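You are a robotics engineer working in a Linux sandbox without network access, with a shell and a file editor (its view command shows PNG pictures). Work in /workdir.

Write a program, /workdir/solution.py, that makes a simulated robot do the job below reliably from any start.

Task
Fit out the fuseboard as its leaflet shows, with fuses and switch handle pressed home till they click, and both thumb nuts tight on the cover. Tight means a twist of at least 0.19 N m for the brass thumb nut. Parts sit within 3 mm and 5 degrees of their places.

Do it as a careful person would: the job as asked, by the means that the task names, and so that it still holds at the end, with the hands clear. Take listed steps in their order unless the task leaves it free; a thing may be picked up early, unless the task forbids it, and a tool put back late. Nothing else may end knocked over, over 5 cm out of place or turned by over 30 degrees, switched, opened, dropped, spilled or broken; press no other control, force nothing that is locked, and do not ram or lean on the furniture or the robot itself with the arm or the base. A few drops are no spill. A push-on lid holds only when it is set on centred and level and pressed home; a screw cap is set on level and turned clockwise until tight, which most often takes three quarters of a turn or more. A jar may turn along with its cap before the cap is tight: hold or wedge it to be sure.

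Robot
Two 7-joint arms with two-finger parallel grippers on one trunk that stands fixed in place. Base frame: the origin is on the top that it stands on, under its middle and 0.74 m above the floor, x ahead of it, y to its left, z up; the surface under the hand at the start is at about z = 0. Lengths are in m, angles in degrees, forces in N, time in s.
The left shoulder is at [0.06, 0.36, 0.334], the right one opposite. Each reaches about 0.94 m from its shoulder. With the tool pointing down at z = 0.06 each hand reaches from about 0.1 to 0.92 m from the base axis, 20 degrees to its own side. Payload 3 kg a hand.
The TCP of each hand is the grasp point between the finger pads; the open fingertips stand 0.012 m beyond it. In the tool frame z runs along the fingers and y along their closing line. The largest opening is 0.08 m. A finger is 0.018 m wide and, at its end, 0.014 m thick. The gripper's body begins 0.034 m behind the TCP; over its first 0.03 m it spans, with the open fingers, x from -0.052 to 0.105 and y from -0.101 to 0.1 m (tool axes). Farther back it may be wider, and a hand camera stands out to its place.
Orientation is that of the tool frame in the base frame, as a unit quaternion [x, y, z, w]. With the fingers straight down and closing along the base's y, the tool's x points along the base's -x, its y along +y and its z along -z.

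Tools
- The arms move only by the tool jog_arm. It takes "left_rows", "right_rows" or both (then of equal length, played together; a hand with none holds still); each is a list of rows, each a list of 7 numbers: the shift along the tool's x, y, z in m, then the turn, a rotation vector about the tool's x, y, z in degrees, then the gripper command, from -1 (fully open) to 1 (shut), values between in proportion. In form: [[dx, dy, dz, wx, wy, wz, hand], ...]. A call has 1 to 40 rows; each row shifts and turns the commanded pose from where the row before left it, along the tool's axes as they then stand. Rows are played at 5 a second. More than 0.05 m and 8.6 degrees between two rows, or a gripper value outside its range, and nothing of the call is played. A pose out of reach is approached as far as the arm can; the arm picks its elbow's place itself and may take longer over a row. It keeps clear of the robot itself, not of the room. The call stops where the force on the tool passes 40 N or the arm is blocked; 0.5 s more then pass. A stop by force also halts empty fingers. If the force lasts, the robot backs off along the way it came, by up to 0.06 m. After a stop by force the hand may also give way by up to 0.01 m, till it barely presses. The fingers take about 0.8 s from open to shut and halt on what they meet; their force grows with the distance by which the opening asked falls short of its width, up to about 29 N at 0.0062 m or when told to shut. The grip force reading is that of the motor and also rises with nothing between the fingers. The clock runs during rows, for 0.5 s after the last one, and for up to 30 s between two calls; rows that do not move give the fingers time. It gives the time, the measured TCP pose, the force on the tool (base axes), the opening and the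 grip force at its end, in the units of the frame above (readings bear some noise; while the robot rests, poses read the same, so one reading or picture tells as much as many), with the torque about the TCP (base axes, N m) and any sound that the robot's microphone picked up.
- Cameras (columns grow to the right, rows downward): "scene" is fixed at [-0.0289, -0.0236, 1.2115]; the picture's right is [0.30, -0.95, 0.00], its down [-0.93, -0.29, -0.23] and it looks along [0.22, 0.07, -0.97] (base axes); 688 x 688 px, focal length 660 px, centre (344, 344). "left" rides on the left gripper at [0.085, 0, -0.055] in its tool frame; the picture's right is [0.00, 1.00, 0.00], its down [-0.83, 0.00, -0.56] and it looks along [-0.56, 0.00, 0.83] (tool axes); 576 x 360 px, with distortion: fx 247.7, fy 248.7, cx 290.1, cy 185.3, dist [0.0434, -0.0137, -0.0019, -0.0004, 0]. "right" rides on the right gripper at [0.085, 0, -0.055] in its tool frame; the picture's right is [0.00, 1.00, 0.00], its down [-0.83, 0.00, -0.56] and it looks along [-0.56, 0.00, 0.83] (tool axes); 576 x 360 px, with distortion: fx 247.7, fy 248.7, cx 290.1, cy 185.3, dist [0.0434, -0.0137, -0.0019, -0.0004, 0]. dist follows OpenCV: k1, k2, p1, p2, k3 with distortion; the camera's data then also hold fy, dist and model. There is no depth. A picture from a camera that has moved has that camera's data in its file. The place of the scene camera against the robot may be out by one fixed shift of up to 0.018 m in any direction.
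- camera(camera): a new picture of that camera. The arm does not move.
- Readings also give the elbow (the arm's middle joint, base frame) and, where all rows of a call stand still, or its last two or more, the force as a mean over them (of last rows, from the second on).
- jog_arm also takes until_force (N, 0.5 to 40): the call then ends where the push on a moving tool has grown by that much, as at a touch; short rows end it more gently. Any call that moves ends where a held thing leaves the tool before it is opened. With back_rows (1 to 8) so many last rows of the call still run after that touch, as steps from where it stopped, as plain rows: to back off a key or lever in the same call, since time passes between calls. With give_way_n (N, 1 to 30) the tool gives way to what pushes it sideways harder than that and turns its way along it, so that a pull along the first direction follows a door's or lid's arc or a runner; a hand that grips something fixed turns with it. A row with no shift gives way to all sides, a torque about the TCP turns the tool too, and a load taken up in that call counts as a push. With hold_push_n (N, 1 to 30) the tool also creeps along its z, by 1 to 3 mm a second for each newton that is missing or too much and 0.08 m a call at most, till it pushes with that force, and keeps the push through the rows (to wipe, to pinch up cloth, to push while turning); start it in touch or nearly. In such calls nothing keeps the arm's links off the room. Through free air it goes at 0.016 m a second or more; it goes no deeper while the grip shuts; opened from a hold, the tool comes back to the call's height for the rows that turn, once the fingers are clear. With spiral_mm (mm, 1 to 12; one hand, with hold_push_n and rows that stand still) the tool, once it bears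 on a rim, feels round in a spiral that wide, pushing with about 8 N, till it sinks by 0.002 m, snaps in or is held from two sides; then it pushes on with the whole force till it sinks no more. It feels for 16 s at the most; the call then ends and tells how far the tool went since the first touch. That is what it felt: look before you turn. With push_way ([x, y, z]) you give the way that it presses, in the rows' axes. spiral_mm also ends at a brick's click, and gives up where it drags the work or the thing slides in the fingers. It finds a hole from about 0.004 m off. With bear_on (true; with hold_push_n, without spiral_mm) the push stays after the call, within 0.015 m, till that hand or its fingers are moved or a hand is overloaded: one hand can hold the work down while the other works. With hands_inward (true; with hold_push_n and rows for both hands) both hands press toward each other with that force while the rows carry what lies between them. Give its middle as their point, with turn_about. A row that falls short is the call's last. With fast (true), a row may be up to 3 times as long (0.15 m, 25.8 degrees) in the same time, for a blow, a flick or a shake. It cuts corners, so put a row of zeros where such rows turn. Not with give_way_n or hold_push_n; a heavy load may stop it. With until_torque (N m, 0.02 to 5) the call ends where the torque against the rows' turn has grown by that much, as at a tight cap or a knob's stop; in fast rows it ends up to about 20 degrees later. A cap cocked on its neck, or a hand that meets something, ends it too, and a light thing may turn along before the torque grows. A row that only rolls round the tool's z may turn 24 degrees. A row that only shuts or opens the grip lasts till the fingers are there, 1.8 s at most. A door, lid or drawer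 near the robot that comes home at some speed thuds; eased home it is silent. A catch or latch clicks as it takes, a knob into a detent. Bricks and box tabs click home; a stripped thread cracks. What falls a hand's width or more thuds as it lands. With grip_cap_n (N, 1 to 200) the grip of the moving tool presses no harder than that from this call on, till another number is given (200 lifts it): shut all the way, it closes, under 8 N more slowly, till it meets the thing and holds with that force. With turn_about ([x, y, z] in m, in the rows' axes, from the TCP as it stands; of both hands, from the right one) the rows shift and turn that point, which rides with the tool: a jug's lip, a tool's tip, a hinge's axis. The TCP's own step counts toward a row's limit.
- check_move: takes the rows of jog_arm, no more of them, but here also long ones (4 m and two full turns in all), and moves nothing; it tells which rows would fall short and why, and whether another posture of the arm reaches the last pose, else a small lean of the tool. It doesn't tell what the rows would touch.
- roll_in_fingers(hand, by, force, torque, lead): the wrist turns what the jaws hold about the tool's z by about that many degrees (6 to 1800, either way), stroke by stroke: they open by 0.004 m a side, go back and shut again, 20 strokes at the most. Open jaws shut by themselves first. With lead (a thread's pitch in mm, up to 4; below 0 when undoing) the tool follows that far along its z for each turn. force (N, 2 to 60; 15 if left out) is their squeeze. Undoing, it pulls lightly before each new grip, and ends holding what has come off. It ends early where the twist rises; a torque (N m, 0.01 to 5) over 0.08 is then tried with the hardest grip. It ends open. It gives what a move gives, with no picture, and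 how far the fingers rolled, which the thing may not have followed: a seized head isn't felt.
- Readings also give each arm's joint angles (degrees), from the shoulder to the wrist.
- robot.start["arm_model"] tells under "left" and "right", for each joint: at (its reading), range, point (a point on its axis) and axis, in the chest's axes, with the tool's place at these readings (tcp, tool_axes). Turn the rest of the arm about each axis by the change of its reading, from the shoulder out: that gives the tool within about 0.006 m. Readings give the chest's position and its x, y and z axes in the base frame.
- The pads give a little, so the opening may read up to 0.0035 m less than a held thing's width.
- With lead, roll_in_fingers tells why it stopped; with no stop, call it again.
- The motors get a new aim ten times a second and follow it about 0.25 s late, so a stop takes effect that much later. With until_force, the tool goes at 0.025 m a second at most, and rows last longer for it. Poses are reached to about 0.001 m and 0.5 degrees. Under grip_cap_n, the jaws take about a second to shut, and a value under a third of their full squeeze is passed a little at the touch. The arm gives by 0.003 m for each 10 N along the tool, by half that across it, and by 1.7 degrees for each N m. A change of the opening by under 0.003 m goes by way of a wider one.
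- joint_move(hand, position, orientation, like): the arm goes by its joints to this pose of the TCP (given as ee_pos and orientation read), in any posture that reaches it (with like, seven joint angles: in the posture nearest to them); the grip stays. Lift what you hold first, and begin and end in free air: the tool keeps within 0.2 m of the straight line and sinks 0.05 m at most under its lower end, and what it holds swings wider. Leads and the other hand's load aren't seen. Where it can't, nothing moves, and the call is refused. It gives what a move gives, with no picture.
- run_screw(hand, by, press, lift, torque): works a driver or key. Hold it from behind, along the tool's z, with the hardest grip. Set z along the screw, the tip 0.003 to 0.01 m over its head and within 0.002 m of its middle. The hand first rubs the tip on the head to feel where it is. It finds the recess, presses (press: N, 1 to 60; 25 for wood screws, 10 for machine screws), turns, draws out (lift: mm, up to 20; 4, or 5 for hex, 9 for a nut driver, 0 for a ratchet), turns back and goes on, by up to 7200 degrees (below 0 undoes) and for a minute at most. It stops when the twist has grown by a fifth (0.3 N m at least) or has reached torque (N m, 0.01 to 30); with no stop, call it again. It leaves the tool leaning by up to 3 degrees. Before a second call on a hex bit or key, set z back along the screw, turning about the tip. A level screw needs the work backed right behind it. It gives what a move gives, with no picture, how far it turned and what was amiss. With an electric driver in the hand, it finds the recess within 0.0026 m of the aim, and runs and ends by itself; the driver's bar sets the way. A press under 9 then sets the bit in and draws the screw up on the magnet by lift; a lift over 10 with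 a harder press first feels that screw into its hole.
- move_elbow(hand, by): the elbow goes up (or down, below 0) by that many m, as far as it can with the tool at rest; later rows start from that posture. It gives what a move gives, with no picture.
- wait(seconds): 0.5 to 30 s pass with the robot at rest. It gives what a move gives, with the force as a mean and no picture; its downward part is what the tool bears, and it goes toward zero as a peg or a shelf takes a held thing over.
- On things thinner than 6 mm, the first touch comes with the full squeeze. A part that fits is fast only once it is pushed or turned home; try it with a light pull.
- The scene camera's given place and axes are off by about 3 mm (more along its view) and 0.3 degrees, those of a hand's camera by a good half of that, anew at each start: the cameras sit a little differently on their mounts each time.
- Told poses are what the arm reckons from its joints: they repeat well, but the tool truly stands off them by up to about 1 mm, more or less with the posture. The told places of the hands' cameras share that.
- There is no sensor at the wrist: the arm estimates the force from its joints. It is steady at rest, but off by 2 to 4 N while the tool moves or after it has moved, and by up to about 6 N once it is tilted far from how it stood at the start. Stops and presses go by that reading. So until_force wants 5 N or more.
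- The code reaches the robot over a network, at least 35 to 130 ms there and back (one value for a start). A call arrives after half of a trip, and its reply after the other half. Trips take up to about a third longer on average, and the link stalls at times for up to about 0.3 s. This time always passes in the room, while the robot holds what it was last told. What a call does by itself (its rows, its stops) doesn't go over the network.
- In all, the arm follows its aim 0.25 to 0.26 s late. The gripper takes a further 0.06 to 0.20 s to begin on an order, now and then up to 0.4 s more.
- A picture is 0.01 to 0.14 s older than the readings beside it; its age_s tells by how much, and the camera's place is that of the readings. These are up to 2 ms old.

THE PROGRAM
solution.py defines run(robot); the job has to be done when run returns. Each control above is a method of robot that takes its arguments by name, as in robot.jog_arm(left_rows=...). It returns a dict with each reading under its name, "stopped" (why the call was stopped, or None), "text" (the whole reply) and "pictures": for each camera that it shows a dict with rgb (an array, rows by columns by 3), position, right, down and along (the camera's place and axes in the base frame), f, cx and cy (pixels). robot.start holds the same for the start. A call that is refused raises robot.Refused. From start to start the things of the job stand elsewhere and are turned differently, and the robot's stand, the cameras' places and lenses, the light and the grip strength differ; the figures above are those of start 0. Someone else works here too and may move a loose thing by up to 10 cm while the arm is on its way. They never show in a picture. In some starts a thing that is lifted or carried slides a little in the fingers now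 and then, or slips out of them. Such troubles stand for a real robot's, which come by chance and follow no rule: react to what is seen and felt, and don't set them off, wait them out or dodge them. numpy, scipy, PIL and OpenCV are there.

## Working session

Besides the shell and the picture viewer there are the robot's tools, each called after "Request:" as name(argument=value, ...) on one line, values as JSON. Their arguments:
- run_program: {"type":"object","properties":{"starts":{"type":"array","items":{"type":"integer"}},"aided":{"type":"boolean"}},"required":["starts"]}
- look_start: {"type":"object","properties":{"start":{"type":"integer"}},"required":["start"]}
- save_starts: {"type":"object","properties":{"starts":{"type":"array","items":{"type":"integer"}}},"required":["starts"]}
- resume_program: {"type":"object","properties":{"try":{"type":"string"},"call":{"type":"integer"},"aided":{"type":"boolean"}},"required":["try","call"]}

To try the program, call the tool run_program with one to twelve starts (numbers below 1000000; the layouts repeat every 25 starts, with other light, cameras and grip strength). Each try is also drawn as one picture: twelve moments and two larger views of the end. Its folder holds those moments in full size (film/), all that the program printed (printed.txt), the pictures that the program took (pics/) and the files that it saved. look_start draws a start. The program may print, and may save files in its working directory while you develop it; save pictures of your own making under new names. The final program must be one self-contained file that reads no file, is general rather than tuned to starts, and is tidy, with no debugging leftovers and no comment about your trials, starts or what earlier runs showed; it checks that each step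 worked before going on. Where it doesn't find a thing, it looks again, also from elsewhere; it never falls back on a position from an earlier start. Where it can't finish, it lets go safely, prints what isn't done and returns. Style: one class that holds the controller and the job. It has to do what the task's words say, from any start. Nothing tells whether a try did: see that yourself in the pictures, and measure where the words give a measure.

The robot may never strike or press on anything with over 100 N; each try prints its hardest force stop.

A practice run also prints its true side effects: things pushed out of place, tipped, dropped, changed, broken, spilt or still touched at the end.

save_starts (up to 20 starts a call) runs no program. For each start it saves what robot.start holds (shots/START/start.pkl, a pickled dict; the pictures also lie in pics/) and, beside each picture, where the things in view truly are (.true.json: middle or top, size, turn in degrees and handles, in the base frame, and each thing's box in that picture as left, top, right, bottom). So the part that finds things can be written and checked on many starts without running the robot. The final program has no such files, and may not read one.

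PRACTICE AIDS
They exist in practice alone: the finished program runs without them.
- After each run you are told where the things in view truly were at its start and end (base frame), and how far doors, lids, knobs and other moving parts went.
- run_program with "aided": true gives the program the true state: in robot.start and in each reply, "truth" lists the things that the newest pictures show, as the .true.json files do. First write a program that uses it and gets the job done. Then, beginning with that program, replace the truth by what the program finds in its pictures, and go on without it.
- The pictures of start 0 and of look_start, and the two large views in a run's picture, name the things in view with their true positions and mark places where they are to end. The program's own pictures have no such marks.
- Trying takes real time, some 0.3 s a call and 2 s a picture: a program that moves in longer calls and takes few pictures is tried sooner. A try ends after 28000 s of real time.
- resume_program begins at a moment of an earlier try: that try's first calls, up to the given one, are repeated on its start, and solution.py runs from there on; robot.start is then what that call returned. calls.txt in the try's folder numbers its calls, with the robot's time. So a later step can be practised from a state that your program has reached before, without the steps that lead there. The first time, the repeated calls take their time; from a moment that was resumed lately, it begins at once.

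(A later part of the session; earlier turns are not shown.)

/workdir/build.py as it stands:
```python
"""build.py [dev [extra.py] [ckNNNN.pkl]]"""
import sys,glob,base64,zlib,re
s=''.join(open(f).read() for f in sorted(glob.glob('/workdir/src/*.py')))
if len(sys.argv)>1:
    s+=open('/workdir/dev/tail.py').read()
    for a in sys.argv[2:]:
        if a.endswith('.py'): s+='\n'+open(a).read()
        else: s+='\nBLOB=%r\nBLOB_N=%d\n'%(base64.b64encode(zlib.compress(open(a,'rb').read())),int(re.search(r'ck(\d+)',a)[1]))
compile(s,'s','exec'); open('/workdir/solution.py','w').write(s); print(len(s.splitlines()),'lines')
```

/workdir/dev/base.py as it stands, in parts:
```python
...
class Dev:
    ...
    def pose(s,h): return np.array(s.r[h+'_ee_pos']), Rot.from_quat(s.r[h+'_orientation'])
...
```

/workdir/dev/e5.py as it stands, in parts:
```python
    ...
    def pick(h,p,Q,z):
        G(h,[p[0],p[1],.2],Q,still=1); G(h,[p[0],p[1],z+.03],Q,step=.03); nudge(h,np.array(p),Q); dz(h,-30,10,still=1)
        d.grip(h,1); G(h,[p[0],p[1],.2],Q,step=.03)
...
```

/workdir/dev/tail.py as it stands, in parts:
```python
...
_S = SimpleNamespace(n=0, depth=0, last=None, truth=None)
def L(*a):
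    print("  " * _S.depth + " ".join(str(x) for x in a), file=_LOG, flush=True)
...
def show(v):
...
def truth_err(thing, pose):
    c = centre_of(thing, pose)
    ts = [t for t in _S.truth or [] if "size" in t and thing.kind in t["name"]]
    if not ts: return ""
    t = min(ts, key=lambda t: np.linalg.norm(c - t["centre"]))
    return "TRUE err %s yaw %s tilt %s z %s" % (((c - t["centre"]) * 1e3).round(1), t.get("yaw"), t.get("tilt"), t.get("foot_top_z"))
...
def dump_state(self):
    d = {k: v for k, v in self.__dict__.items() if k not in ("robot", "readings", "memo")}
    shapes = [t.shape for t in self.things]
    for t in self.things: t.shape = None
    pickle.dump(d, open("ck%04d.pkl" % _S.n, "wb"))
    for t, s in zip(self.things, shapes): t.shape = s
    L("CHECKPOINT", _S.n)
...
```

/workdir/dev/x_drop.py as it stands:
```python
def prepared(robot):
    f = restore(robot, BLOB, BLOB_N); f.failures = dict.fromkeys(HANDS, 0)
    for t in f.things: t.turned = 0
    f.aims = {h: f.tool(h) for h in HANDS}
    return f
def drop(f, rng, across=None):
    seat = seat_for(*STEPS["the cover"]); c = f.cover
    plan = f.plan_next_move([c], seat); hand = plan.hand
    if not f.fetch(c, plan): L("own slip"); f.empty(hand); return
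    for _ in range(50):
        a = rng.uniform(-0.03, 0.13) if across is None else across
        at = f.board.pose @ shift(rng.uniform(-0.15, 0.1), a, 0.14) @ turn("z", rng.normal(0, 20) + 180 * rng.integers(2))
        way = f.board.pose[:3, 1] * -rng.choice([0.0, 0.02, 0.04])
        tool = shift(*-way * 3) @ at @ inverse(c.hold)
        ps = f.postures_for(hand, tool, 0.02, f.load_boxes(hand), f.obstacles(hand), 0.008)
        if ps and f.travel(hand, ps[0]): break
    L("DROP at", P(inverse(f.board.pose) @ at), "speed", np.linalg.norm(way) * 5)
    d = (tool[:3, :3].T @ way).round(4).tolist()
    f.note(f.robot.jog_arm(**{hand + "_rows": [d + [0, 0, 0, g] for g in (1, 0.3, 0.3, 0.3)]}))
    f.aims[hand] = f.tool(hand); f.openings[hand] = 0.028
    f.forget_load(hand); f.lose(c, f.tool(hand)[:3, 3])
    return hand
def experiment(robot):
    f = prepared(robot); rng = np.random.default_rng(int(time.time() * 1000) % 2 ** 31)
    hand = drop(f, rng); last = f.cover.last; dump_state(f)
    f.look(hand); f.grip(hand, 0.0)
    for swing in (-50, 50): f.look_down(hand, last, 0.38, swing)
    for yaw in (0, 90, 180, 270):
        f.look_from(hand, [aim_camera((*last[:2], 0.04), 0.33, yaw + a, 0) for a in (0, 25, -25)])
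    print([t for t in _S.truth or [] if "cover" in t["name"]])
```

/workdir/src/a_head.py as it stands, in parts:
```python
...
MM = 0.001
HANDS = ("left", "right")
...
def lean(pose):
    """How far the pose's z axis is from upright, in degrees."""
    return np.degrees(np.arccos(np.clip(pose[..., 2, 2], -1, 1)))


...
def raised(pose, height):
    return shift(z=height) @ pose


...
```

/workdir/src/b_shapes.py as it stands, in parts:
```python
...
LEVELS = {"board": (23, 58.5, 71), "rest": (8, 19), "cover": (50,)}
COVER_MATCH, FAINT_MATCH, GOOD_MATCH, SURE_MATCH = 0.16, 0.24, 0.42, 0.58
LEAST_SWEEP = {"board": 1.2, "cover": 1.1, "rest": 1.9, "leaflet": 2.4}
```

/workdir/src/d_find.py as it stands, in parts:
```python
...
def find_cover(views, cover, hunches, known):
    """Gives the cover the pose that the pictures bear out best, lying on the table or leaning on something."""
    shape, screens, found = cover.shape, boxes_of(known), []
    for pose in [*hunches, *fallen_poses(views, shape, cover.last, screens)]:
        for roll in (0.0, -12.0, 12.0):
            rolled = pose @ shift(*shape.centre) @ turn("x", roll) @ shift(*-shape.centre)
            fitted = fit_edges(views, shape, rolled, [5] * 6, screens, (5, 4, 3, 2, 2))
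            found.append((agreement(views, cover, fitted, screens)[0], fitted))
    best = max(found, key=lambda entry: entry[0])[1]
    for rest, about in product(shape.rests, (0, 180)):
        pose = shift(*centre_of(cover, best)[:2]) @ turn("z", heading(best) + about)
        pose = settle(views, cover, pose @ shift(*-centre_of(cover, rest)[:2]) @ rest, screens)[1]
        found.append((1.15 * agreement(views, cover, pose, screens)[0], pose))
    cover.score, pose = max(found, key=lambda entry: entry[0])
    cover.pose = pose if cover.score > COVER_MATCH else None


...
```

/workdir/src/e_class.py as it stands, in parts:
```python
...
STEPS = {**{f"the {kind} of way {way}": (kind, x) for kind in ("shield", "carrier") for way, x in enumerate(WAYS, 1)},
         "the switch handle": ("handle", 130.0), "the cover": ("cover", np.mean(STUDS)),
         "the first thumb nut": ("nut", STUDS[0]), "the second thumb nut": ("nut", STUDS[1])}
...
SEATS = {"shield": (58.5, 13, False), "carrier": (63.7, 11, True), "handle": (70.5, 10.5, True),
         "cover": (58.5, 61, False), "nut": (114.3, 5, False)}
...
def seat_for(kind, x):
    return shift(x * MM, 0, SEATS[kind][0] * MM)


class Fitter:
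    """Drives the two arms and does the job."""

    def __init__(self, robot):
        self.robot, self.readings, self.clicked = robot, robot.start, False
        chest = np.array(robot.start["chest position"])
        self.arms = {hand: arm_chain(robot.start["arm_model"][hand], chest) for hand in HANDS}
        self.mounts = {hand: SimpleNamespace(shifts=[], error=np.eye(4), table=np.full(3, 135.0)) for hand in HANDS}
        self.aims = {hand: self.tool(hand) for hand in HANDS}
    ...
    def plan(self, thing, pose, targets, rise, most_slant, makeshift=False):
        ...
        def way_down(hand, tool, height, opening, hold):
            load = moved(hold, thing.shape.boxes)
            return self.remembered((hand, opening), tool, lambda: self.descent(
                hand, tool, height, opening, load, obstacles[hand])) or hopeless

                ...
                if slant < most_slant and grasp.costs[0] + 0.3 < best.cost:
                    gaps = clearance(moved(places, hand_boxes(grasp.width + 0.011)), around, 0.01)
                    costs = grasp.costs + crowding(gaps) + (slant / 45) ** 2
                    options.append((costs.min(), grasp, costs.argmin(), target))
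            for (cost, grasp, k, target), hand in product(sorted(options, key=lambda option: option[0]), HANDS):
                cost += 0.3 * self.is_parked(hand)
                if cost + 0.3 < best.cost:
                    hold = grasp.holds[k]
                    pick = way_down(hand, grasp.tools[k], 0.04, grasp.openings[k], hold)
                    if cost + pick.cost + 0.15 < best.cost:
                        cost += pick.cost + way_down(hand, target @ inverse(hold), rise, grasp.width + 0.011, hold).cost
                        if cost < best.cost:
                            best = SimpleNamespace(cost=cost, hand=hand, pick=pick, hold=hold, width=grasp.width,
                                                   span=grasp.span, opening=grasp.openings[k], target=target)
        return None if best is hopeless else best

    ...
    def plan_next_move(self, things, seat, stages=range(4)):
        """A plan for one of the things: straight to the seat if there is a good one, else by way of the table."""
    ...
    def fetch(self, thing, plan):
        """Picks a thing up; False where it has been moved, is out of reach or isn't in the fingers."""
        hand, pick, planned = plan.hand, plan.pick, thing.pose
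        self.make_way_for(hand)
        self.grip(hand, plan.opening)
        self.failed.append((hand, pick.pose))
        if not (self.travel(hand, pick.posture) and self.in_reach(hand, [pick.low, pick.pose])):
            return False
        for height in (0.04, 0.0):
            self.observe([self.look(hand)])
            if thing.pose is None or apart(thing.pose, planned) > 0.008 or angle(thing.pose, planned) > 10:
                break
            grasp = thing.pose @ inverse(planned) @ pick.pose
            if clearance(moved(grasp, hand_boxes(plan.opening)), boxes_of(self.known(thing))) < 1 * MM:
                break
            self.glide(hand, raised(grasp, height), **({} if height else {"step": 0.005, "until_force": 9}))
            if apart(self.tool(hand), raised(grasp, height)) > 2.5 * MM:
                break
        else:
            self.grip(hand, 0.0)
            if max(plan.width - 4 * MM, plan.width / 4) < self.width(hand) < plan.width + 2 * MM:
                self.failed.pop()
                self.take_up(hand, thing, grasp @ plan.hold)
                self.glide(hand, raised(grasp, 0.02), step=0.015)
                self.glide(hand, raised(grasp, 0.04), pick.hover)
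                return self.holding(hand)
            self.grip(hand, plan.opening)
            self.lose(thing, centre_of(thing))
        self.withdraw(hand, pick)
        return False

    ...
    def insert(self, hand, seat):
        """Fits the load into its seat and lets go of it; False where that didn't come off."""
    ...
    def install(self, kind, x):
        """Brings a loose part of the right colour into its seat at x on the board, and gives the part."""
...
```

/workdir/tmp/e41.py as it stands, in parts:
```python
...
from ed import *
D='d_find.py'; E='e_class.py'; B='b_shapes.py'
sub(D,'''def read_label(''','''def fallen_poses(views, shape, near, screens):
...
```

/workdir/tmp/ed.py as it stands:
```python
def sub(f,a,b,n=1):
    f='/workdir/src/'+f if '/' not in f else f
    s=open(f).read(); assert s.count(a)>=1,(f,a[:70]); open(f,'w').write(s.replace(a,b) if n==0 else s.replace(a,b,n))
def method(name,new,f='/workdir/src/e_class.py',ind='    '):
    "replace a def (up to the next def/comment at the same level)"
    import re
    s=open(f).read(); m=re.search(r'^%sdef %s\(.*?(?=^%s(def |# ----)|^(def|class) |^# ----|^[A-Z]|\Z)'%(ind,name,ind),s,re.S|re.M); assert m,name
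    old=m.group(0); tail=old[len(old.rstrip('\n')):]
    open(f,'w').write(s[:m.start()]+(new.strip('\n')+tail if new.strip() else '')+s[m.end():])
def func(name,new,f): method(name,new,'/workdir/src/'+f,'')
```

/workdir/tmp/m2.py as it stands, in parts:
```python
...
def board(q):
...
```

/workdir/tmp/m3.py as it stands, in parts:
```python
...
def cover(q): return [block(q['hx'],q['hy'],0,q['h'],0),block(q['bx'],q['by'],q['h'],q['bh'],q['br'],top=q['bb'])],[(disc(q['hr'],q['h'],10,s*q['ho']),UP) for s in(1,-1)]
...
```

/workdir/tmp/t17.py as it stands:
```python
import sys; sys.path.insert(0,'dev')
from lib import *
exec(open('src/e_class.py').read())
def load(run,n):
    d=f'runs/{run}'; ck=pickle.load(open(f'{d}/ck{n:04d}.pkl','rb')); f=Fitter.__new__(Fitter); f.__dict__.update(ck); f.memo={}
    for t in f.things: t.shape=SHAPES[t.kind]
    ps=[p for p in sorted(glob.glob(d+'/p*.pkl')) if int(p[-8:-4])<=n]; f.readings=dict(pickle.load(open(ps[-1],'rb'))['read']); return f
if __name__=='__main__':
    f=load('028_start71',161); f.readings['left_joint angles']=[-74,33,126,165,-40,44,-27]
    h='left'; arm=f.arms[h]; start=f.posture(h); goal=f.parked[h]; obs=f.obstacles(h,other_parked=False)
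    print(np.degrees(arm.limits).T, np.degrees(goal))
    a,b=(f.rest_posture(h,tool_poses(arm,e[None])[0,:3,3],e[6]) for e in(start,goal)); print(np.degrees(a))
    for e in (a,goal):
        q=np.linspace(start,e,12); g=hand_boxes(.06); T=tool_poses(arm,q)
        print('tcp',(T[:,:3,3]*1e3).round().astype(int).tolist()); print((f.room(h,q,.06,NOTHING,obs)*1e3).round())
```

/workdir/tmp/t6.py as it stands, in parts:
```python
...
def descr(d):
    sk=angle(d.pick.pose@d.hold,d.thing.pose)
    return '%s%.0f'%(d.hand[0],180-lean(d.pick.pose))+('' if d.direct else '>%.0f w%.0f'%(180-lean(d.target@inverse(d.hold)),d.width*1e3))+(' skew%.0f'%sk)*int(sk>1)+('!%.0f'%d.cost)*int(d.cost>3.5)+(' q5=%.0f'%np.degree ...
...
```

```bash
cd /workdir; python - <<'E'
import sys; sys.path.insert(0,'tmp')
from ed import *
sub('b_shapes.py','= 0.16, 0.24,','= 0.12, 0.24,')
sub('d_find.py','if cover.score > COVER_MATCH else None','if cover.score > FAINT_MATCH else None')
s=open('dev/x_drop.py').read()
s=s[:s.index('def experiment')].replace('t.turned = 0','t.turned = t.gripped = 0').replace('rng.uniform(-0.03, 0.13)','rng.uniform(0.03, 0.11)')+'''def experiment(robot):
    f = prepared(robot); rng = np.random.default_rng(int(time.time() * 1000) % 2 ** 31)
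    hand = drop(f, rng); dump_state(f)
    _fc = globals()["find_cover"]
    def fc(views, cover, *a):
        _fc(views, cover, *a); L("FOUND", len(views), show(cover), truth_err(cover, cover.pose) if cover.pose is not None else [t for t in _S.truth or [] if "cover" in t["name"]])
    globals()["find_cover"] = fc
    n = [0]; _co = Fitter.carry_out
    def co(s, *a):
        n[0] += 1
        if n[0] > 8: raise RuntimeError("enough")
        return _co(s, *a)
    Fitter.carry_out = co
    f.install(*STEPS["the cover"]); print("seated")
'''
open('dev/x_drop2.py','w').write(s)
E
python build.py dev dev/x_drop2.py runs/028_start51/ck0457.pkl
```

```text
2071 lines
```

Request:
resume_program(try="028_start51", call=457, aided=true)

```text
start 51: the program ran to its end; ended at 752 s after 52 calls; force stops 0; side effects: none; picture: runs/040_start51/film.png
truly, at the start (base frame, m): spare fuseboard middle [0.285, 0.0, 0.06], turned -90.0 degrees; red fuse shield middle [0.363, -0.428, 0.008], turned 132.0 degrees; white fuse shield middle [0.536, -0.351, 0.008], turned -178.0 degrees; green fuse shield middle [0.278, -0.329, 0.008], turned -156.0 degrees; white fuse shield middle [0.501, -0.084, 0.008], turned -58.0 degrees; yellow fuse shield middle [0.45, -0.157, 0.008], turned 155.0 degrees; clear fuse cover middle [0.449, 0.097, 0.033], turned -111.0 degrees; blue fuse carrier middle [0.483, 0.291, 0.02], turned -56.0 degrees; white fuse carrier middle [0.086, 0.119, 0.02], turned -91.0 degrees; green fuse carrier middle [0.427, 0.478, 0.02], turned 79.0 degrees; white fuse carrier middle [0.362, 0.38, 0.02], turned -159.0 degrees; main switch handle middle [0.485, -0.221, 0.012], turned -166.0 degrees; brass thumb nut middle [0.276, -0.425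, 0.007], turned 99.0 degrees; brass thumb nut middle [0.217, -0.241, 0.007], turned 166.0 degrees; fuseboard leaflet middle [0.644, 0.0, 0.133], turned -90.0 degrees
truly, at the end (base frame, m): spare fuseboard middle [0.285, 0.0, 0.06], turned -90.0 degrees; red fuse shield middle [0.285, 0.11, 0.066], turned -90.0 degrees; blue fuse shield middle [0.285, 0.078, 0.066], turned 90.0 degrees; white fuse shield middle [0.285, 0.046, 0.066], turned -90.0 degrees; green fuse shield middle [0.319, -0.284, 0.008], turned -167.0 degrees; white fuse shield middle [0.285, -0.019, 0.066], turned 90.0 degrees; yellow fuse shield middle [0.285, -0.05, 0.066], turned 90.0 degrees; clear fuse cover middle [0.285, 0.03, 0.091], turned -90.0 degrees; red fuse carrier middle [0.285, 0.11, 0.083], turned -90.0 degrees; blue fuse carrier middle [0.285, 0.078, 0.083], turned -89.0 degrees; white fuse carrier middle [0.285, -0.018, 0.083], turned 90.0 degrees; green fuse carrier middle [0.285, 0.014, 0.08], turned 90.0 degrees; white fuse carrier middle [0.285, 0.046, 0.083], turned -91.0 degrees; yellow fuse carrier middle [0.285, -0.05, 0.083], turned 90.0 degrees; main switch handle middle [0.285, -0.13, 0.083], turned 90.0 degrees; brass thumb nut middle [0.276, -0.425, 0.007], turned 99.0 degrees
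seated
calls 509 clock 751.8 cpu 13
```

```bash
cd /workdir; cat > tmp/lg.sh <<'E'
grep -E "DROP|FOUND|< plan_next|< fetch|< set_down|< insert|< measure_load|obs |STOP|TRAVEL|Error|< is_seated|own slip" runs/$1*/log.txt | sed 's/  */ /g; s/measure_load <ns>/ml/; s/plan_next_move //' | cut -c1-${2:-175}
E
sh tmp/lg.sh 040
```

```text
< <plan right c0.9 pick(448.8 96.9 66.5 y-111.4 l180.0) hold(0.0 -0.0 66.5 y-180.0 l180.0) open 22.6 to(284.6 30.1 58.5 y90.0 l0.0)> 
 obs <brown cover (447.9 96.4 -0.1 y69.0 l0.0) 0.43> moved 1.1 0.3 
 obs <brown cover (448.0 97.5 0.0 y69.1 l0.0) 0.42> moved 1.1 0.1 
< fetch True 
DROP at (-37.2 53.2 140.0 y-177.7 l0.0) speed 0.0
 FOUND 4 <brown cover (517.0 49.3 -0.6 y-90.7 l0.0) 0.56> TRUE err [ 0. 0.3 -1.1] yaw -91.0 tilt 0 z [0.0, 0.065]
 < <plan left c1.6 pick(517.0 49.3 67.4 y179.3 l180.0) hold(-0.0 0.0 68.0 y-90.0 l180.0) open 69.0 to(284.6 30.1 58.5 y90.0 l0.0)> 
 obs <brown cover (517.4 49.2 -0.5 y-90.7 l0.0) 0.51> moved 0.4 0.0 
 obs <brown cover (517.7 49.0 0.3 y-90.7 l0.1) 0.56> moved 0.8 0.0 
 < fetch True 
 < ml hold (0.2 -0.4 68.0 y-90.2 l179.9) score 0.84 TRUE err [-0.2 0. -0.2] yaw -90.0 tilt 0 z [0.157, 0.222]
 < ml hold (0.2 -0.4 68.0 y-90.2 l179.9) score 0.82 TRUE err [-0.2 0.5 0.2] yaw -90.0 tilt 0 z [0.127, 0.193]
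 < is_seated True <brown cover (284.6 30.1 58.5 y-90.0 l0.0) 0.66>TRUE err [-0.4 0.1 0. ] yaw -90.0 tilt 0 z [0.058, 0.123]
 < insert True 1.6s 
```

```bash
cd /workdir; python - <<'E'
s=open('dev/x_drop2.py').read()
s=s.replace('''    hand = drop(f, rng); dump_state(f)\n''','').replace('''    f.install(*STEPS["the cover"]); print("seated")
''','''    for k in range(4):
        f.cover.seat = None; f.failed.clear(); drop(f, rng); dump_state(f); n[0] = 0
        f.install(*STEPS["the cover"]); print("seated")
''').replace('rng.uniform(0.03, 0.11)','rng.uniform(0.02, 0.09) * (1 if rng.uniform() < .7 else -1)')
open('dev/x_drop2.py','w').write(s)
E
python build.py dev dev/x_drop2.py runs/028_start51/ck0457.pkl
```

```text
2072 lines
```

Request:
resume_program(try="028_start51", call=457, aided=true)

```text
start 51: the program ran to its end; ended at 792 s after 77 calls; force stops 0; side effects: none; picture: runs/041_start51/film.png
truly, at the start (base frame, m): spare fuseboard middle [0.285, 0.0, 0.06], turned -90.0 degrees; red fuse shield middle [0.363, -0.428, 0.008], turned 132.0 degrees; white fuse shield middle [0.536, -0.351, 0.008], turned -178.0 degrees; green fuse shield middle [0.278, -0.329, 0.008], turned -156.0 degrees; white fuse shield middle [0.501, -0.084, 0.008], turned -58.0 degrees; yellow fuse shield middle [0.45, -0.157, 0.008], turned 155.0 degrees; clear fuse cover middle [0.449, 0.097, 0.033], turned -111.0 degrees; blue fuse carrier middle [0.483, 0.291, 0.02], turned -56.0 degrees; white fuse carrier middle [0.086, 0.119, 0.02], turned -91.0 degrees; green fuse carrier middle [0.427, 0.478, 0.02], turned 79.0 degrees; white fuse carrier middle [0.362, 0.38, 0.02], turned -159.0 degrees; main switch handle middle [0.485, -0.221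, 0.012], turned -166.0 degrees; brass thumb nut middle [0.276, -0.425, 0.007], turned 99.0 degrees; brass thumb nut middle [0.217, -0.241, 0.007], turned 166.0 degrees; fuseboard leaflet middle [0.644, 0.0, 0.133], turned -90.0 degrees
truly, at the end (base frame, m): spare fuseboard middle [0.285, 0.0, 0.06], turned -90.0 degrees; red fuse shield middle [0.285, 0.11, 0.066], turned -90.0 degrees; blue fuse shield middle [0.285, 0.078, 0.066], turned 90.0 degrees; white fuse shield middle [0.285, 0.046, 0.066], turned -90.0 degrees; green fuse shield middle [0.319, -0.284, 0.008], turned -167.0 degrees; white fuse shield middle [0.285, -0.019, 0.066], turned 90.0 degrees; yellow fuse shield middle [0.285, -0.05, 0.066], turned 90.0 degrees; clear fuse cover middle [0.285, 0.03, 0.091], turned 90.0 degrees; red fuse carrier middle [0.285, 0.109, 0.083], turned -90.0 degrees; blue fuse carrier middle [0.285, 0.078, 0.083], turned -89.0 degrees; white fuse carrier middle [0.285, -0.018, 0.083], turned 90.0 degrees; green fuse carrier middle [0.285, 0.014, 0.08], turned 90.0 degrees; white fuse carrier middle [0.285, 0.046, 0.083], turned -91.0 degrees; yellow fuse carrier middle [0.285, -0.05, 0.083], turned 90.0 degrees; main switch handle middle [0.285, -0.13, 0.083], turned 90.0 degrees; brass thumb nut middle [0.276, -0.425, 0.007], turned 99.0 degrees
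truly, parts that move: white pizza box lid flap turns from 90 (shut) to 0 (open) degrees: 0 at the start, 0 to 0 on the way, 0 at the end; white pizza box left lid wing turns from 90 (shut) to 0 (open) degrees: 0 at the start, 0 to 0 on the way, 0 at the end; white pizza box lid turns from 90 (shut) to 0 (open) degrees: 0 at the start, 0 to 0 on the way, 0 at the end
seated
Traceback (most recent call last):
  File "solution.py", line 2025, in run
    if "experiment" in globals(): experiment(robot)
                                  ~~~~~~~~~~^^^^^^^
  File "solution.py", line 2068, in experiment
    f.cover.seat = None; f.failed.clear(); drop(f, rng); dump_state(f); n[0] = 0
                                           ~~~~^^^^^^^^
  File "solution.py", line 2040, in drop
    plan = f.plan_next_move([c], seat); hand = plan.hand
                                               ^^^^^^^^^
AttributeError: 'NoneType' object has no attribute 'hand'

calls 534 clock 791.7 cpu 295
```

```bash
cd /workdir; sh tmp/lg.sh 041 150
```

```text
< <plan right c0.9 pick(448.8 96.9 66.5 y-111.4 l180.0) hold(0.0 -0.0 66.5 y-180.0 l180.0) open 22.6 to(284.6 30.1 58.5 y90.0 l0.0)> 
 obs <brown cover (448.0 96.4 0.0 y69.0 l0.0) 0.43> moved 1.0 0.3 
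 obs <brown cover (447.9 97.3 -0.3 y69.1 l0.0) 0.43> moved 0.9 0.2 
< fetch True 
DROP at (84.6 89.2 140.0 y-34.0 l0.0) speed 0.1
 FOUND 4 <brown cover (540.4 -109.7 30.2 y-92.8 l90.0) 0.66> TRUE err [-1. -0.1 -0.8] yaw 87.0 tilt 90 z [0.0, 0.061]
 < <plan rightDETOUR c5.8 pick(471.7 -106.4 34.4 y-2.8 l140.0) hold(50.1 0.0 47.4 y90.0 l130.0) open 69.0 to(425.0 -300.0 0.0 y-120.0 l0.0)> 2.6s 
 obs <brown cover (539.6 -109.5 30.5 y-92.7 l90.0) 0.63> moved 1.0 0.1 
 obs <brown cover (539.9 -109.2 31.2 y-92.7 l90.1) 0.63> moved 0.9 0.1 
 < fetch True 
 < ml hold (50.1 -0.0 48.2 y90.0 l129.7) score 0.70 TRUE err [-0.9 0.1 0.4] yaw 60.0 tilt 0 z [0.14, 0.205]
 < ml hold (50.1 -0.0 48.2 y90.0 l129.7) score 0.72 TRUE err [-0.2 0.1 -0.3] yaw 60.0 tilt 0 z [0.03, 0.095]
 < set_down True 1.4s 
 < <plan left c1.3 pick(425.0 -300.0 66.5 y60.0 l180.0) hold(0.0 0.0 66.5 y180.0 l180.0) open 22.6 to(284.6 30.1 58.5 y-90.0 l0.0)> 
 obs <brown cover (425.5 -300.3 0.1 y-120.0 l0.0) 0.42> moved 0.6 0.0 
 obs <brown cover (425.1 -300.5 -0.1 y-120.0 l0.0) 0.43> moved 0.5 0.1 
 obs <brass nut (216.5 -240.4 0.6 y-0.0 l0.0) 0.75> moved 0.5 0.0 
 < fetch True 
 < ml hold (-0.2 -0.0 66.2 y179.9 l180.0) score 0.24 TRUE err [-0. -0.4 -0.5] yaw 90.0 tilt 0 z [0.158, 0.223]
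 < ml hold (-0.2 -0.0 66.2 y179.9 l180.0) score 0.25 TRUE err [0.2 0.2 0.5] yaw 90.0 tilt 0 z [0.128, 0.193]
 < is_seated True <brown cover (284.6 30.1 58.5 y-90.0 l0.0) 0.62>TRUE err [-0.4 0.1 0. ] yaw 90.0 tilt 0 z [0.058, 0.123]
 < insert True 
< None 277.7s 
AttributeError: 'NoneType' object has no attribute 'hand'
```

```bash
cd /workdir; python - <<'E'
import sys; sys.path.insert(0,'tmp')
from ed import *
E='e_class.py'
sub(E,'''way_down(hand, grasp.tools[k], 0.04, grasp.openings[k], hold)''','''way_down(hand, grasp.tools[k], lift_for(thing), grasp.openings[k], hold)''')
sub(E,'''class Fitter:''','''def lift_for(thing):
    """How far a part is lifted straight up: clear of the board's pins, should it have come to lie on them."""
    return max(40, SEATS[thing.kind][1] + 8) * MM


class Fitter:''')
sub(E,'''        for height in (0.04, 0.0):
            self.observe''','''        for height in (lift_for(thing), 0.0):
            self.observe''')
sub(E,'''raised(grasp, 0.04), pick.hover)''','''raised(grasp, lift_for(thing)), pick.hover)''')
E
cat > tmp/t29.py <<'E'
import sys; sys.path.insert(0,'tmp')
from t17 import *
from t6 import descr
for name in sys.argv[1:]:
    n=int(sorted(glob.glob(f'runs/{name}/ck*.pkl'))[-1][-8:-4]); f=load(name,n); c=f.cover; seat=seat_for(*STEPS['the cover']); f.failed=[]
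    for h in HANDS: f.readings[h+'_joint angles']=np.degrees(f.parked[h])
    for p in [pickle.load(open(f'tmp/cover_{name}.pkl','rb'))]+[f.board.pose@seat,raised(f.board.pose@seat,.012)]*('038' in name):
        c.pose=p; t=time.time(); d=f.plan_next_move([c],seat,range(2)); print(name,d and (descr(d),lean(d.target)),'%.0fs'%(time.time()-t),flush=True)
E
export OMP_NUM_THREADS=1 OPENBLAS_NUM_THREADS=1; timeout 500 python tmp/t29.py 038_start72 039_start72 037_start72 036_start72
```

```text
038_start72 ('r48!5', np.float64(0.0)) 2s
038_start72 ('l0', np.float64(0.0)) 0s
038_start72 ('l0', np.float64(0.0)) 0s
039_start72 None 9s
037_start72 None 10s
036_start72 None 10s
```

```bash
cd /workdir; sed -i 's/range(2))/range(3))/' tmp/t29.py; export OMP_NUM_THREADS=1 OPENBLAS_NUM_THREADS=1; python build.py dev dev/x_drop2.py runs/028_start51/ck0457.pkl; (timeout 900 python tmp/t29.py 039_start72 037_start72 036_start72 > tmp/o1.txt 2>&1 &)
```

```text
2077 lines
```

Request:
resume_program(try="028_start51", call=457, aided=true)

```text
start 51: the program ran to its end; ended at 1393 s after 428 calls; force stops 0; side effects: sr fuse cover was dropped, not set down; picture: runs/042_start51/film.png
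truly, at the start (base frame, m): spare fuseboard middle [0.285, 0.0, 0.06], turned -90.0 degrees; red fuse shield middle [0.363, -0.428, 0.008], turned 132.0 degrees; white fuse shield middle [0.536, -0.351, 0.008], turned -178.0 degrees; green fuse shield middle [0.278, -0.329, 0.008], turned -156.0 degrees; white fuse shield middle [0.501, -0.084, 0.008], turned -58.0 degrees; yellow fuse shield middle [0.45, -0.157, 0.008], turned 155.0 degrees; clear fuse cover middle [0.449, 0.097, 0.033], turned -111.0 degrees; blue fuse carrier middle [0.483, 0.291, 0.02], turned -56.0 degrees; white fuse carrier middle [0.086, 0.119, 0.02], turned -91.0 degrees; green fuse carrier middle [0.427, 0.478, 0.02], turned 79.0 degrees; white fuse carrier middle [0.362, 0.38, 0.02], turned -159.0 degrees; main switch handle middle [0.485, -0.221, 0.012], turned -166.0 degrees; brass thumb nut middle [0.276, -0.425, 0.007], turned 99.0 degrees; brass thumb nut middle [0.217, -0.241, 0.007], turned 166.0 degrees; fuseboard leaflet middle [0.644, 0.0, 0.133], turned -90.0 degrees
truly, at the end (base frame, m): spare fuseboard middle [0.283, 0.001, 0.06], turned -89.0 degrees; red fuse shield middle [0.282, 0.111, 0.066], turned -89.0 degrees; blue fuse shield middle [0.282, 0.079, 0.066], turned 91.0 degrees; white fuse shield middle [0.282, 0.047, 0.066], turned -89.0 degrees; green fuse shield middle [0.319, -0.284, 0.008], turned -167.0 degrees; white fuse shield middle [0.283, -0.018, 0.066], turned 91.0 degrees; yellow fuse shield middle [0.284, -0.05, 0.066], turned 91.0 degrees; clear fuse cover middle [0.284, 0.029, 0.091], turned 91.0 degrees; red fuse carrier middle [0.282, 0.11, 0.083], turned -89.0 degrees; blue fuse carrier middle [0.282, 0.078, 0.083], turned -89.0 degrees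; white fuse carrier middle [0.284, -0.017, 0.083], turned 90.0 degrees; green fuse carrier middle [0.283, 0.014, 0.08], turned 90.0 degrees; white fuse carrier middle [0.283, 0.047, 0.083], turned -90.0 degrees; yellow fuse carrier middle [0.284, -0.05, 0.083], turned 90.0 degrees; main switch handle middle [0.285, -0.13, 0.083], turned 91.0 degrees; brass thumb nut middle [0.276, -0.425, 0.007], turned 99.0 degrees
truly, parts that move: white pizza box lid flap turns from 90 (shut) to 0 (open) degrees: 0 at the start, 0 to 0 on the way, 0 at the end; white pizza box left lid wing turns from 90 (shut) to 0 (open) degrees: 0 at the start, 0 to 0 on the way, 0 at the end; white pizza box lid turns from 90 (shut) to 0 (open) degrees: 0 at the start, 0 to 0 on the way, 0 at the end
The brown cover slipped out of the fingers.
The brown cover slipped out of the fingers.
seated
seated
seated
The brown cover slipped out of the fingers.
seated
calls 885 clock 1392.7 cpu 103
```

```bash
cd /workdir; sh tmp/lg.sh 042 150 | grep -v "moved [01]\.[0-9] 0"; cat tmp/o1.txt
```

```text
< <plan right c0.9 pick(448.8 96.9 66.5 y-111.4 l180.0) hold(0.0 -0.0 66.5 y-180.0 l180.0) open 22.6 to(284.6 30.1 58.5 y90.0 l0.0)> 
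< fetch True 
DROP at (-82.0 29.8 140.0 y179.8 l0.0) speed 0.2
 FOUND 4 <brown cover (525.3 78.9 58.4 y-93.0 l149.0) 0.54> TRUE err [-0.5 -0.3 -0.5] yaw -93.0 tilt 149 z [-0.013, 0.075]
 < <plan leftDETOUR c3.2 pick(510.5 -41.7 47.5 y177.0 l180.0) hold(-8.4 121.2 -10.9 y-90.0 l31.0) open 13.0 to(441.3 328.1 30.5 y-30.0 l90.0)> 5.9s 
 #497 t745 jog_a l 5 (510.5 -41.9 183.9 y176.8 l179.7) F [0.3, -0.9, 0.8] Tz -0.02 w0.0 g18 STOP stopped in row 5 (left hand): the held thing left the
 < fetch False 
 FOUND 4 <brown cover (460.4 66.9 59.1 y99.9 l149.0) 0.50> TRUE err [-1.1 -0.2 0.3] yaw -80.0 tilt 149 z [-0.013, 0.075]
 < <plan leftDETOUR c3.4 pick(488.0 -51.3 51.2 y9.9 l180.0) hold(-6.9 -121.2 -7.9 y-90.0 l31.0) open 13.0 to(453.1 316.3 30.5 y-60.0 l90.0)> 6.8s 
 < fetch True 
 < ml hold (-6.3 -120.9 -10.1 y-89.9 l29.1) score 0.38 TRUE err [2.1 0.1 0.7] yaw 120.0 tilt 90 z [0.149, 0.214]
 < ml hold (-6.3 -120.9 -10.1 y-89.9 l29.1) score 0.41 TRUE err [1.2 0.7 0.3] yaw 120.0 tilt 88 z [0.027, 0.092]
 #532 t821 jog_a l 11 uf8 (382.6 415.3 32.6 y-150.0 l119.3) F [1.2, 0.8, 4.8] Tz 0.1 w2.8 g23 STOP stopped in row 11 (left hand): the force on the too
 < set_down True 
 < <plan leftDETOUR c6.0 pick(391.1 281.6 34.9 y29.6 l132.0) hold(43.0 -0.0 54.7 y90.0 l138.0) open 69.0 to(425.0 375.0 0.0 y-60.0 l0.0)> 2.6s 
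 < fetch True 
 < ml hold (43.2 0.5 54.5 y90.0 l137.8) score 0.28 TRUE err [0.3 0.2 0.9] yaw 120.0 tilt 0 z [0.139, 0.205]
 < ml hold (43.2 0.4 54.5 y90.0 l137.8) score 0.26 TRUE err [ 0.4 -0.2 0.3] yaw 120.0 tilt 0 z [0.029, 0.095]
 < set_down True 1.3s 
 < <plan left c1.6 pick(423.6 374.7 66.2 y120.1 l180.0) hold(-0.0 0.0 66.5 y180.0 l180.0) open 22.6 to(284.6 30.1 58.5 y-90.0 l0.0)> 
 < fetch False 
 #573 t874 jog_a l 1 (423.6 374.2 207.0 y119.9 l179.7) F [-0.8, -1.2, 1.4] Tz 0.09 w0.0 g18 STOP stopped in row 1 (left hand): the held thing left the
 FOUND 4 <brown cover (424.8 374.1 -0.1 y-60.4 l0.0) 0.63> TRUE err [-0.2 0.1 -0.6] yaw 120.0 tilt 0 z [0.0, 0.065]
 < <plan left c1.6 pick(424.8 374.1 66.4 y119.6 l180.0) hold(-0.0 0.0 66.5 y-180.0 l180.0) open 22.6 to(284.6 30.1 58.5 y-90.0 l0.0)> 
 < fetch True 
 < ml hold (0.1 -0.4 66.0 y-179.8 l179.9) score 0.45 TRUE err [-0.8 -0.8 -0.2] yaw 90.0 tilt 0 z [0.157, 0.223]
 < ml hold (0.1 -0.4 66.0 y-179.8 l179.9) score 0.45 TRUE err [-0.6 0.1 -0. ] yaw 90.0 tilt 0 z [0.127, 0.192]
 < is_seated True <brown cover (284.6 30.1 58.5 y-90.0 l0.0) 0.61>TRUE err [-0.4 0.1 0. ] yaw 90.0 tilt 0 z [0.058, 0.123]
 < insert True 
< <plan left c1.0 pick(284.6 30.1 125.0 y90.0 l180.0) hold(0.0 0.0 66.5 y180.0 l180.0) open 22.6 to(284.6 30.1 58.5 y-90.0 l0.0)> 
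 obs <brown cover (282.1 31.9 60.9 y-89.9 l2.8) 0.41> moved 3.9 2.8 
< fetch True 
DROP at (-31.5 65.8 140.0 y-176.5 l0.0) speed 0.0
 FOUND 4 <brown cover (542.8 39.6 30.4 y-90.6 l90.0) 0.57> TRUE err [-0.7 -0.1 -0.6] yaw -91.0 tilt 90 z [0.0, 0.061]
 < <plan leftDETOUR c5.7 pick(473.5 40.3 33.0 y-0.6 l132.0) hold(44.5 0.0 53.2 y90.0 l138.0) open 69.0 to(425.0 300.0 0.0 y-60.0 l0.0)> 1.6s 
 < fetch True 
 < ml hold (46.2 0.3 50.3 y90.0 l135.9) score 0.18 TRUE err [2. 0.7 1.4] yaw -60.0 tilt 0 z [0.139, 0.204]
 < ml hold (46.2 0.3 50.3 y90.0 l135.9) score 0.21 TRUE err [2.1 1. 1.9] yaw -60.0 tilt 2 z [0.026, 0.094]
 #646 t996 jog_a l 11 uf8 (426.6 301.5 70.8 y29.8 l135.7) F [-0.8, -0.7, 3.2] Tz -0.03 w59.8 g23 STOP stopped in row 11 (left hand): the force on the 
 obs <brown cover (422.4 299.6 -0.4 y-60.0 l0.0) 0.27> moved 2.7 0.0 
 < set_down True 
 < <plan right c1.2 pick(422.4 299.6 66.1 y-60.0 l180.0) hold(0.0 0.0 66.5 y-0.0 l180.0) open 22.6 to(284.6 30.1 58.5 y-90.0 l0.0)> 
 < fetch True 
 < ml hold (0.2 0.2 66.8 y-0.2 l179.9) score 0.63 TRUE err [-0.3 -0.4 -0.4] yaw -90.0 tilt 0 z [0.157, 0.222]
 < ml hold (0.2 0.2 66.8 y-0.1 l179.9) score 0.63 TRUE err [-1. 0.2 0.3] yaw -90.0 tilt 0 z [0.128, 0.193]
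 #674 t1037 jog_a r 22 uf7 (285.2 30.4 124.5 y-90.2 l179.7) F [0.6, -0.4, 4.4] Tz -0.08 w11.8 g23 STOP stopped in row 22 (right hand): the force on th
 < is_seated True <brown cover (284.6 30.1 58.5 y-90.0 l0.0) 0.73>TRUE err [-1.4 0.1 0. ] yaw -90.0 tilt 0 z [0.058, 0.123]
 < insert True 
< <plan right c0.9 pick(284.6 30.1 125.0 y-90.0 l180.0) hold(0.0 0.0 66.5 y-0.0 l180.0) open 22.6 to(284.6 30.1 58.5 y-90.0 l0.0)> 
 obs <brown cover (281.6 29.4 59.3 y-90.2 l3.8) 0.41> moved 3.3 3.8 
< fetch True 
DROP at (-123.4 66.2 140.0 y174.8 l0.0) speed 0.0
 FOUND 4 <brown cover (548.9 112.3 30.6 y-90.9 l90.0) 0.55> TRUE err [-0.6 -0.2 -0.4] yaw 89.0 tilt 90 z [0.0, 0.061]
 < <plan leftDETOUR c5.8 pick(479.6 113.4 33.1 y-0.9 l132.0) hold(44.5 0.0 53.2 y90.0 l138.0) open 69.0 to(425.0 300.0 0.0 y-60.0 l0.0)> 2.0s 
 < fetch True 
 < ml hold (44.2 0.1 53.5 y90.1 l137.8) score 0.01 TRUE err [ 0. -0. 0.5] yaw 120.0 tilt 0 z [0.139, 0.205]
 < ml hold (44.2 -0.4 53.5 y90.1 l137.8) score 0.04 TRUE err [-0.3 0.7 0.6] yaw 120.0 tilt 0 z [0.029, 0.095]
 < set_down True 1.1s 
 < <plan right c1.2 pick(423.9 299.9 66.1 y-59.7 l180.0) hold(0.0 0.0 66.5 y-0.0 l180.0) open 22.6 to(284.6 30.1 58.5 y-90.0 l0.0)> 
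 < fetch True 
 < ml hold (0.4 -0.0 70.7 y0.1 l180.0) score 0.55 TRUE err [-0.9 0.5 -0.7] yaw 90.0 tilt 0 z [0.154, 0.219]
 < ml hold (1.5 -0.0 70.7 y0.1 l180.0) score 0.57 TRUE err [-0.4 -1.3 -0.4] yaw 90.0 tilt 0 z [0.127, 0.193]
 < is_seated True <brown cover (284.6 30.1 58.5 y-90.0 l0.0) 0.69>TRUE err [-1.4 -0.9 0. ] yaw 90.0 tilt 0 z [0.058, 0.123]
 < insert True 
< <plan right c0.9 pick(284.6 30.1 125.0 y-90.0 l180.0) hold(0.0 0.0 66.5 y-0.0 l180.0) open 22.6 to(284.6 30.1 58.5 y-90.0 l0.0)> 
 obs <brown cover (281.1 30.0 58.8 y-90.0 l4.4) 0.43> moved 3.6 4.4 
< fetch True 
DROP at (-99.9 38.8 140.0 y-141.1 l0.0) speed 0.1
 FOUND 4 <brown cover (511.3 147.2 58.4 y-75.2 l149.0) 0.47> TRUE err [ 0.1 -0.1 -0.5] yaw -75.0 tilt 149 z [-0.013, 0.075]
 < <plan leftDETOUR c3.3 pick(534.1 27.8 50.5 y-165.2 l180.0) hold(-8.4 121.2 -7.9 y-90.0 l31.0) open 13.0 to(441.3 328.1 30.5 y-30.0 l90.0)> 6.1s 
 < fetch True 
 < ml hold (-11.4 121.5 -2.9 y-90.0 l31.1) score 0.35 TRUE err [-2.6 -1.8 -4.5] yaw -30.0 tilt 90 z [0.152, 0.213]
 < ml hold (-10.5 121.5 -4.6 y-90.0 l31.1) score 0.46 TRUE err [-1.6 -0.9 -4.3] yaw -30.0 tilt 90 z [0.035, 0.096]
 obs <brown cover (443.1 329.7 30.2 y-30.0 l90.0) 0.40> moved 2.5 0.0 
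 < set_down True 
 < <plan leftDETOUR c5.4 pick(408.7 270.1 34.4 y60.0 l140.0) hold(50.0 0.0 47.5 y90.0 l130.0) open 69.0 to(425.0 375.0 0.0 y-60.0 l0.0)> 2.4s 
 < fetch True 
 #818 t1264 joint l (433.5 358.7 192.7 y49.4 l173.5) F [0.0, -1.1, 0.6] Tz -0.1 w0.0 g18 [12, -15, -14, 157, 2, 42, -133] off54 STOP stopped (left han
 TRAVEL FAILED left [ -10. 17. -3. 116. 14. 95. -168.] from [ 12. -15. -14. 157. 2. 42. -133.]
 < set_down True 
 FOUND 4 <brown cover (374.3 170.6 31.7 y142.1 l90.0) 0.59> TRUE err [-0.7 0.2 0.7] yaw -38.0 tilt 90 z [0.0, 0.061]
 < <plan leftDETOUR c5.2 pick(416.6 224.9 35.9 y-127.9 l140.0) hold(50.1 0.0 47.4 y90.0 l130.0) open 69.0 to(425.0 300.0 0.0 y-60.0 l0.0)> 2.4s 
 < fetch True 
 < ml hold (49.6 -0.0 47.3 y89.8 l129.9) score 0.19 TRUE err [0. 0.2 0.3] yaw 120.0 tilt 0 z [0.139, 0.205]
 < ml hold (48.7 -1.0 52.2 y89.8 l129.9) score 0.47 TRUE err [-3.9 -0.9 -2.2] yaw 120.0 tilt 0 z [0.029, 0.095]
 < set_down True 1.2s 
 < <plan right c1.2 pick(425.0 300.0 66.5 y-60.0 l180.0) hold(0.0 0.0 66.5 y-0.0 l180.0) open 22.6 to(284.6 30.1 58.5 y-90.0 l0.0)> 
 obs <brown cover (427.9 299.7 -0.0 y-60.6 l0.0) 0.19> moved 2.9 0.6 
 obs <brown cover (428.7 302.0 0.2 y-59.7 l0.0) 0.43> moved 2.4 0.9 
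 < fetch True 
 < ml hold (1.3 0.1 67.2 y0.1 l180.0) score 0.67 TRUE err [-0.3 -0.2 -0. ] yaw 90.0 tilt 0 z [0.157, 0.223]
 < ml hold (1.3 0.0 67.2 y0.1 l180.0) score 0.68 TRUE err [-0.8 -0.5 0.1] yaw 90.0 tilt 0 z [0.127, 0.193]
 #873 t1358 jog_a r 22 uf7 (285.3 31.8 129.0 y-89.9 l179.6) F [-1.0, -0.9, 3.3] Tz -0.17 w11.5 g23 STOP stopped in row 22 (right hand): the force on t
 < ml hold (0.7 -0.0 72.1 y0.1 l180.0) score 0.62 TRUE err [-0.8 1.1 -1. ] yaw 91.0 tilt 1 z [0.12, 0.186]
 #879 t1384 jog_a r 22 uf7 (284.6 30.7 145.9 y-90.0 l179.8) F [-0.3, -0.4, 0.5] Tz -0.12 w11.5 g23 STOP stopped in row 18 (right hand): the force on t
 #880 t1388 jog_a r 3 (283.2 30.7 129.2 y-89.4 l179.8) F [0.1, -1.3, 1.0] Tz -0.22 w11.5 g23 STOP stopped in row 3 (right hand): it sank and bears aga
 < is_seated True <brown cover (284.6 30.1 58.5 y-90.0 l0.0) 0.71>TRUE err [0.6 1.1 0. ] yaw 91.0 tilt 0 z [0.058, 0.123]
 < insert True 1.3s 
039_start72 ('l10>10 w2', np.float64(149.0)) 23s
037_start72 ('l0>0 w61', np.float64(180.0)) 24s
036_start72 None 25s
```

```bash
cd /workdir && export OMP_NUM_THREADS=1 OPENBLAS_NUM_THREADS=1 && python build.py && wc -l solution.py && awk 'length>120' solution.py | wc -l && grep -n -i -E "debug|trial|experiment|pickle|open\(|truth" solution.py | head; rm -rf tmp/src_bak8; cp -r src tmp/src_bak8; python -m pyflakes solution.py 2>&1 | head
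```

```text
1914 lines
1914 solution.py
1
733:        trials = []
739:            trials.append((scores.max(), pixel + shifts[scores.argmax()], turned))
740:        score, middle, turned = max(trials, key=lambda trial: trial[0])
python3.13: No module named pyflakes
```

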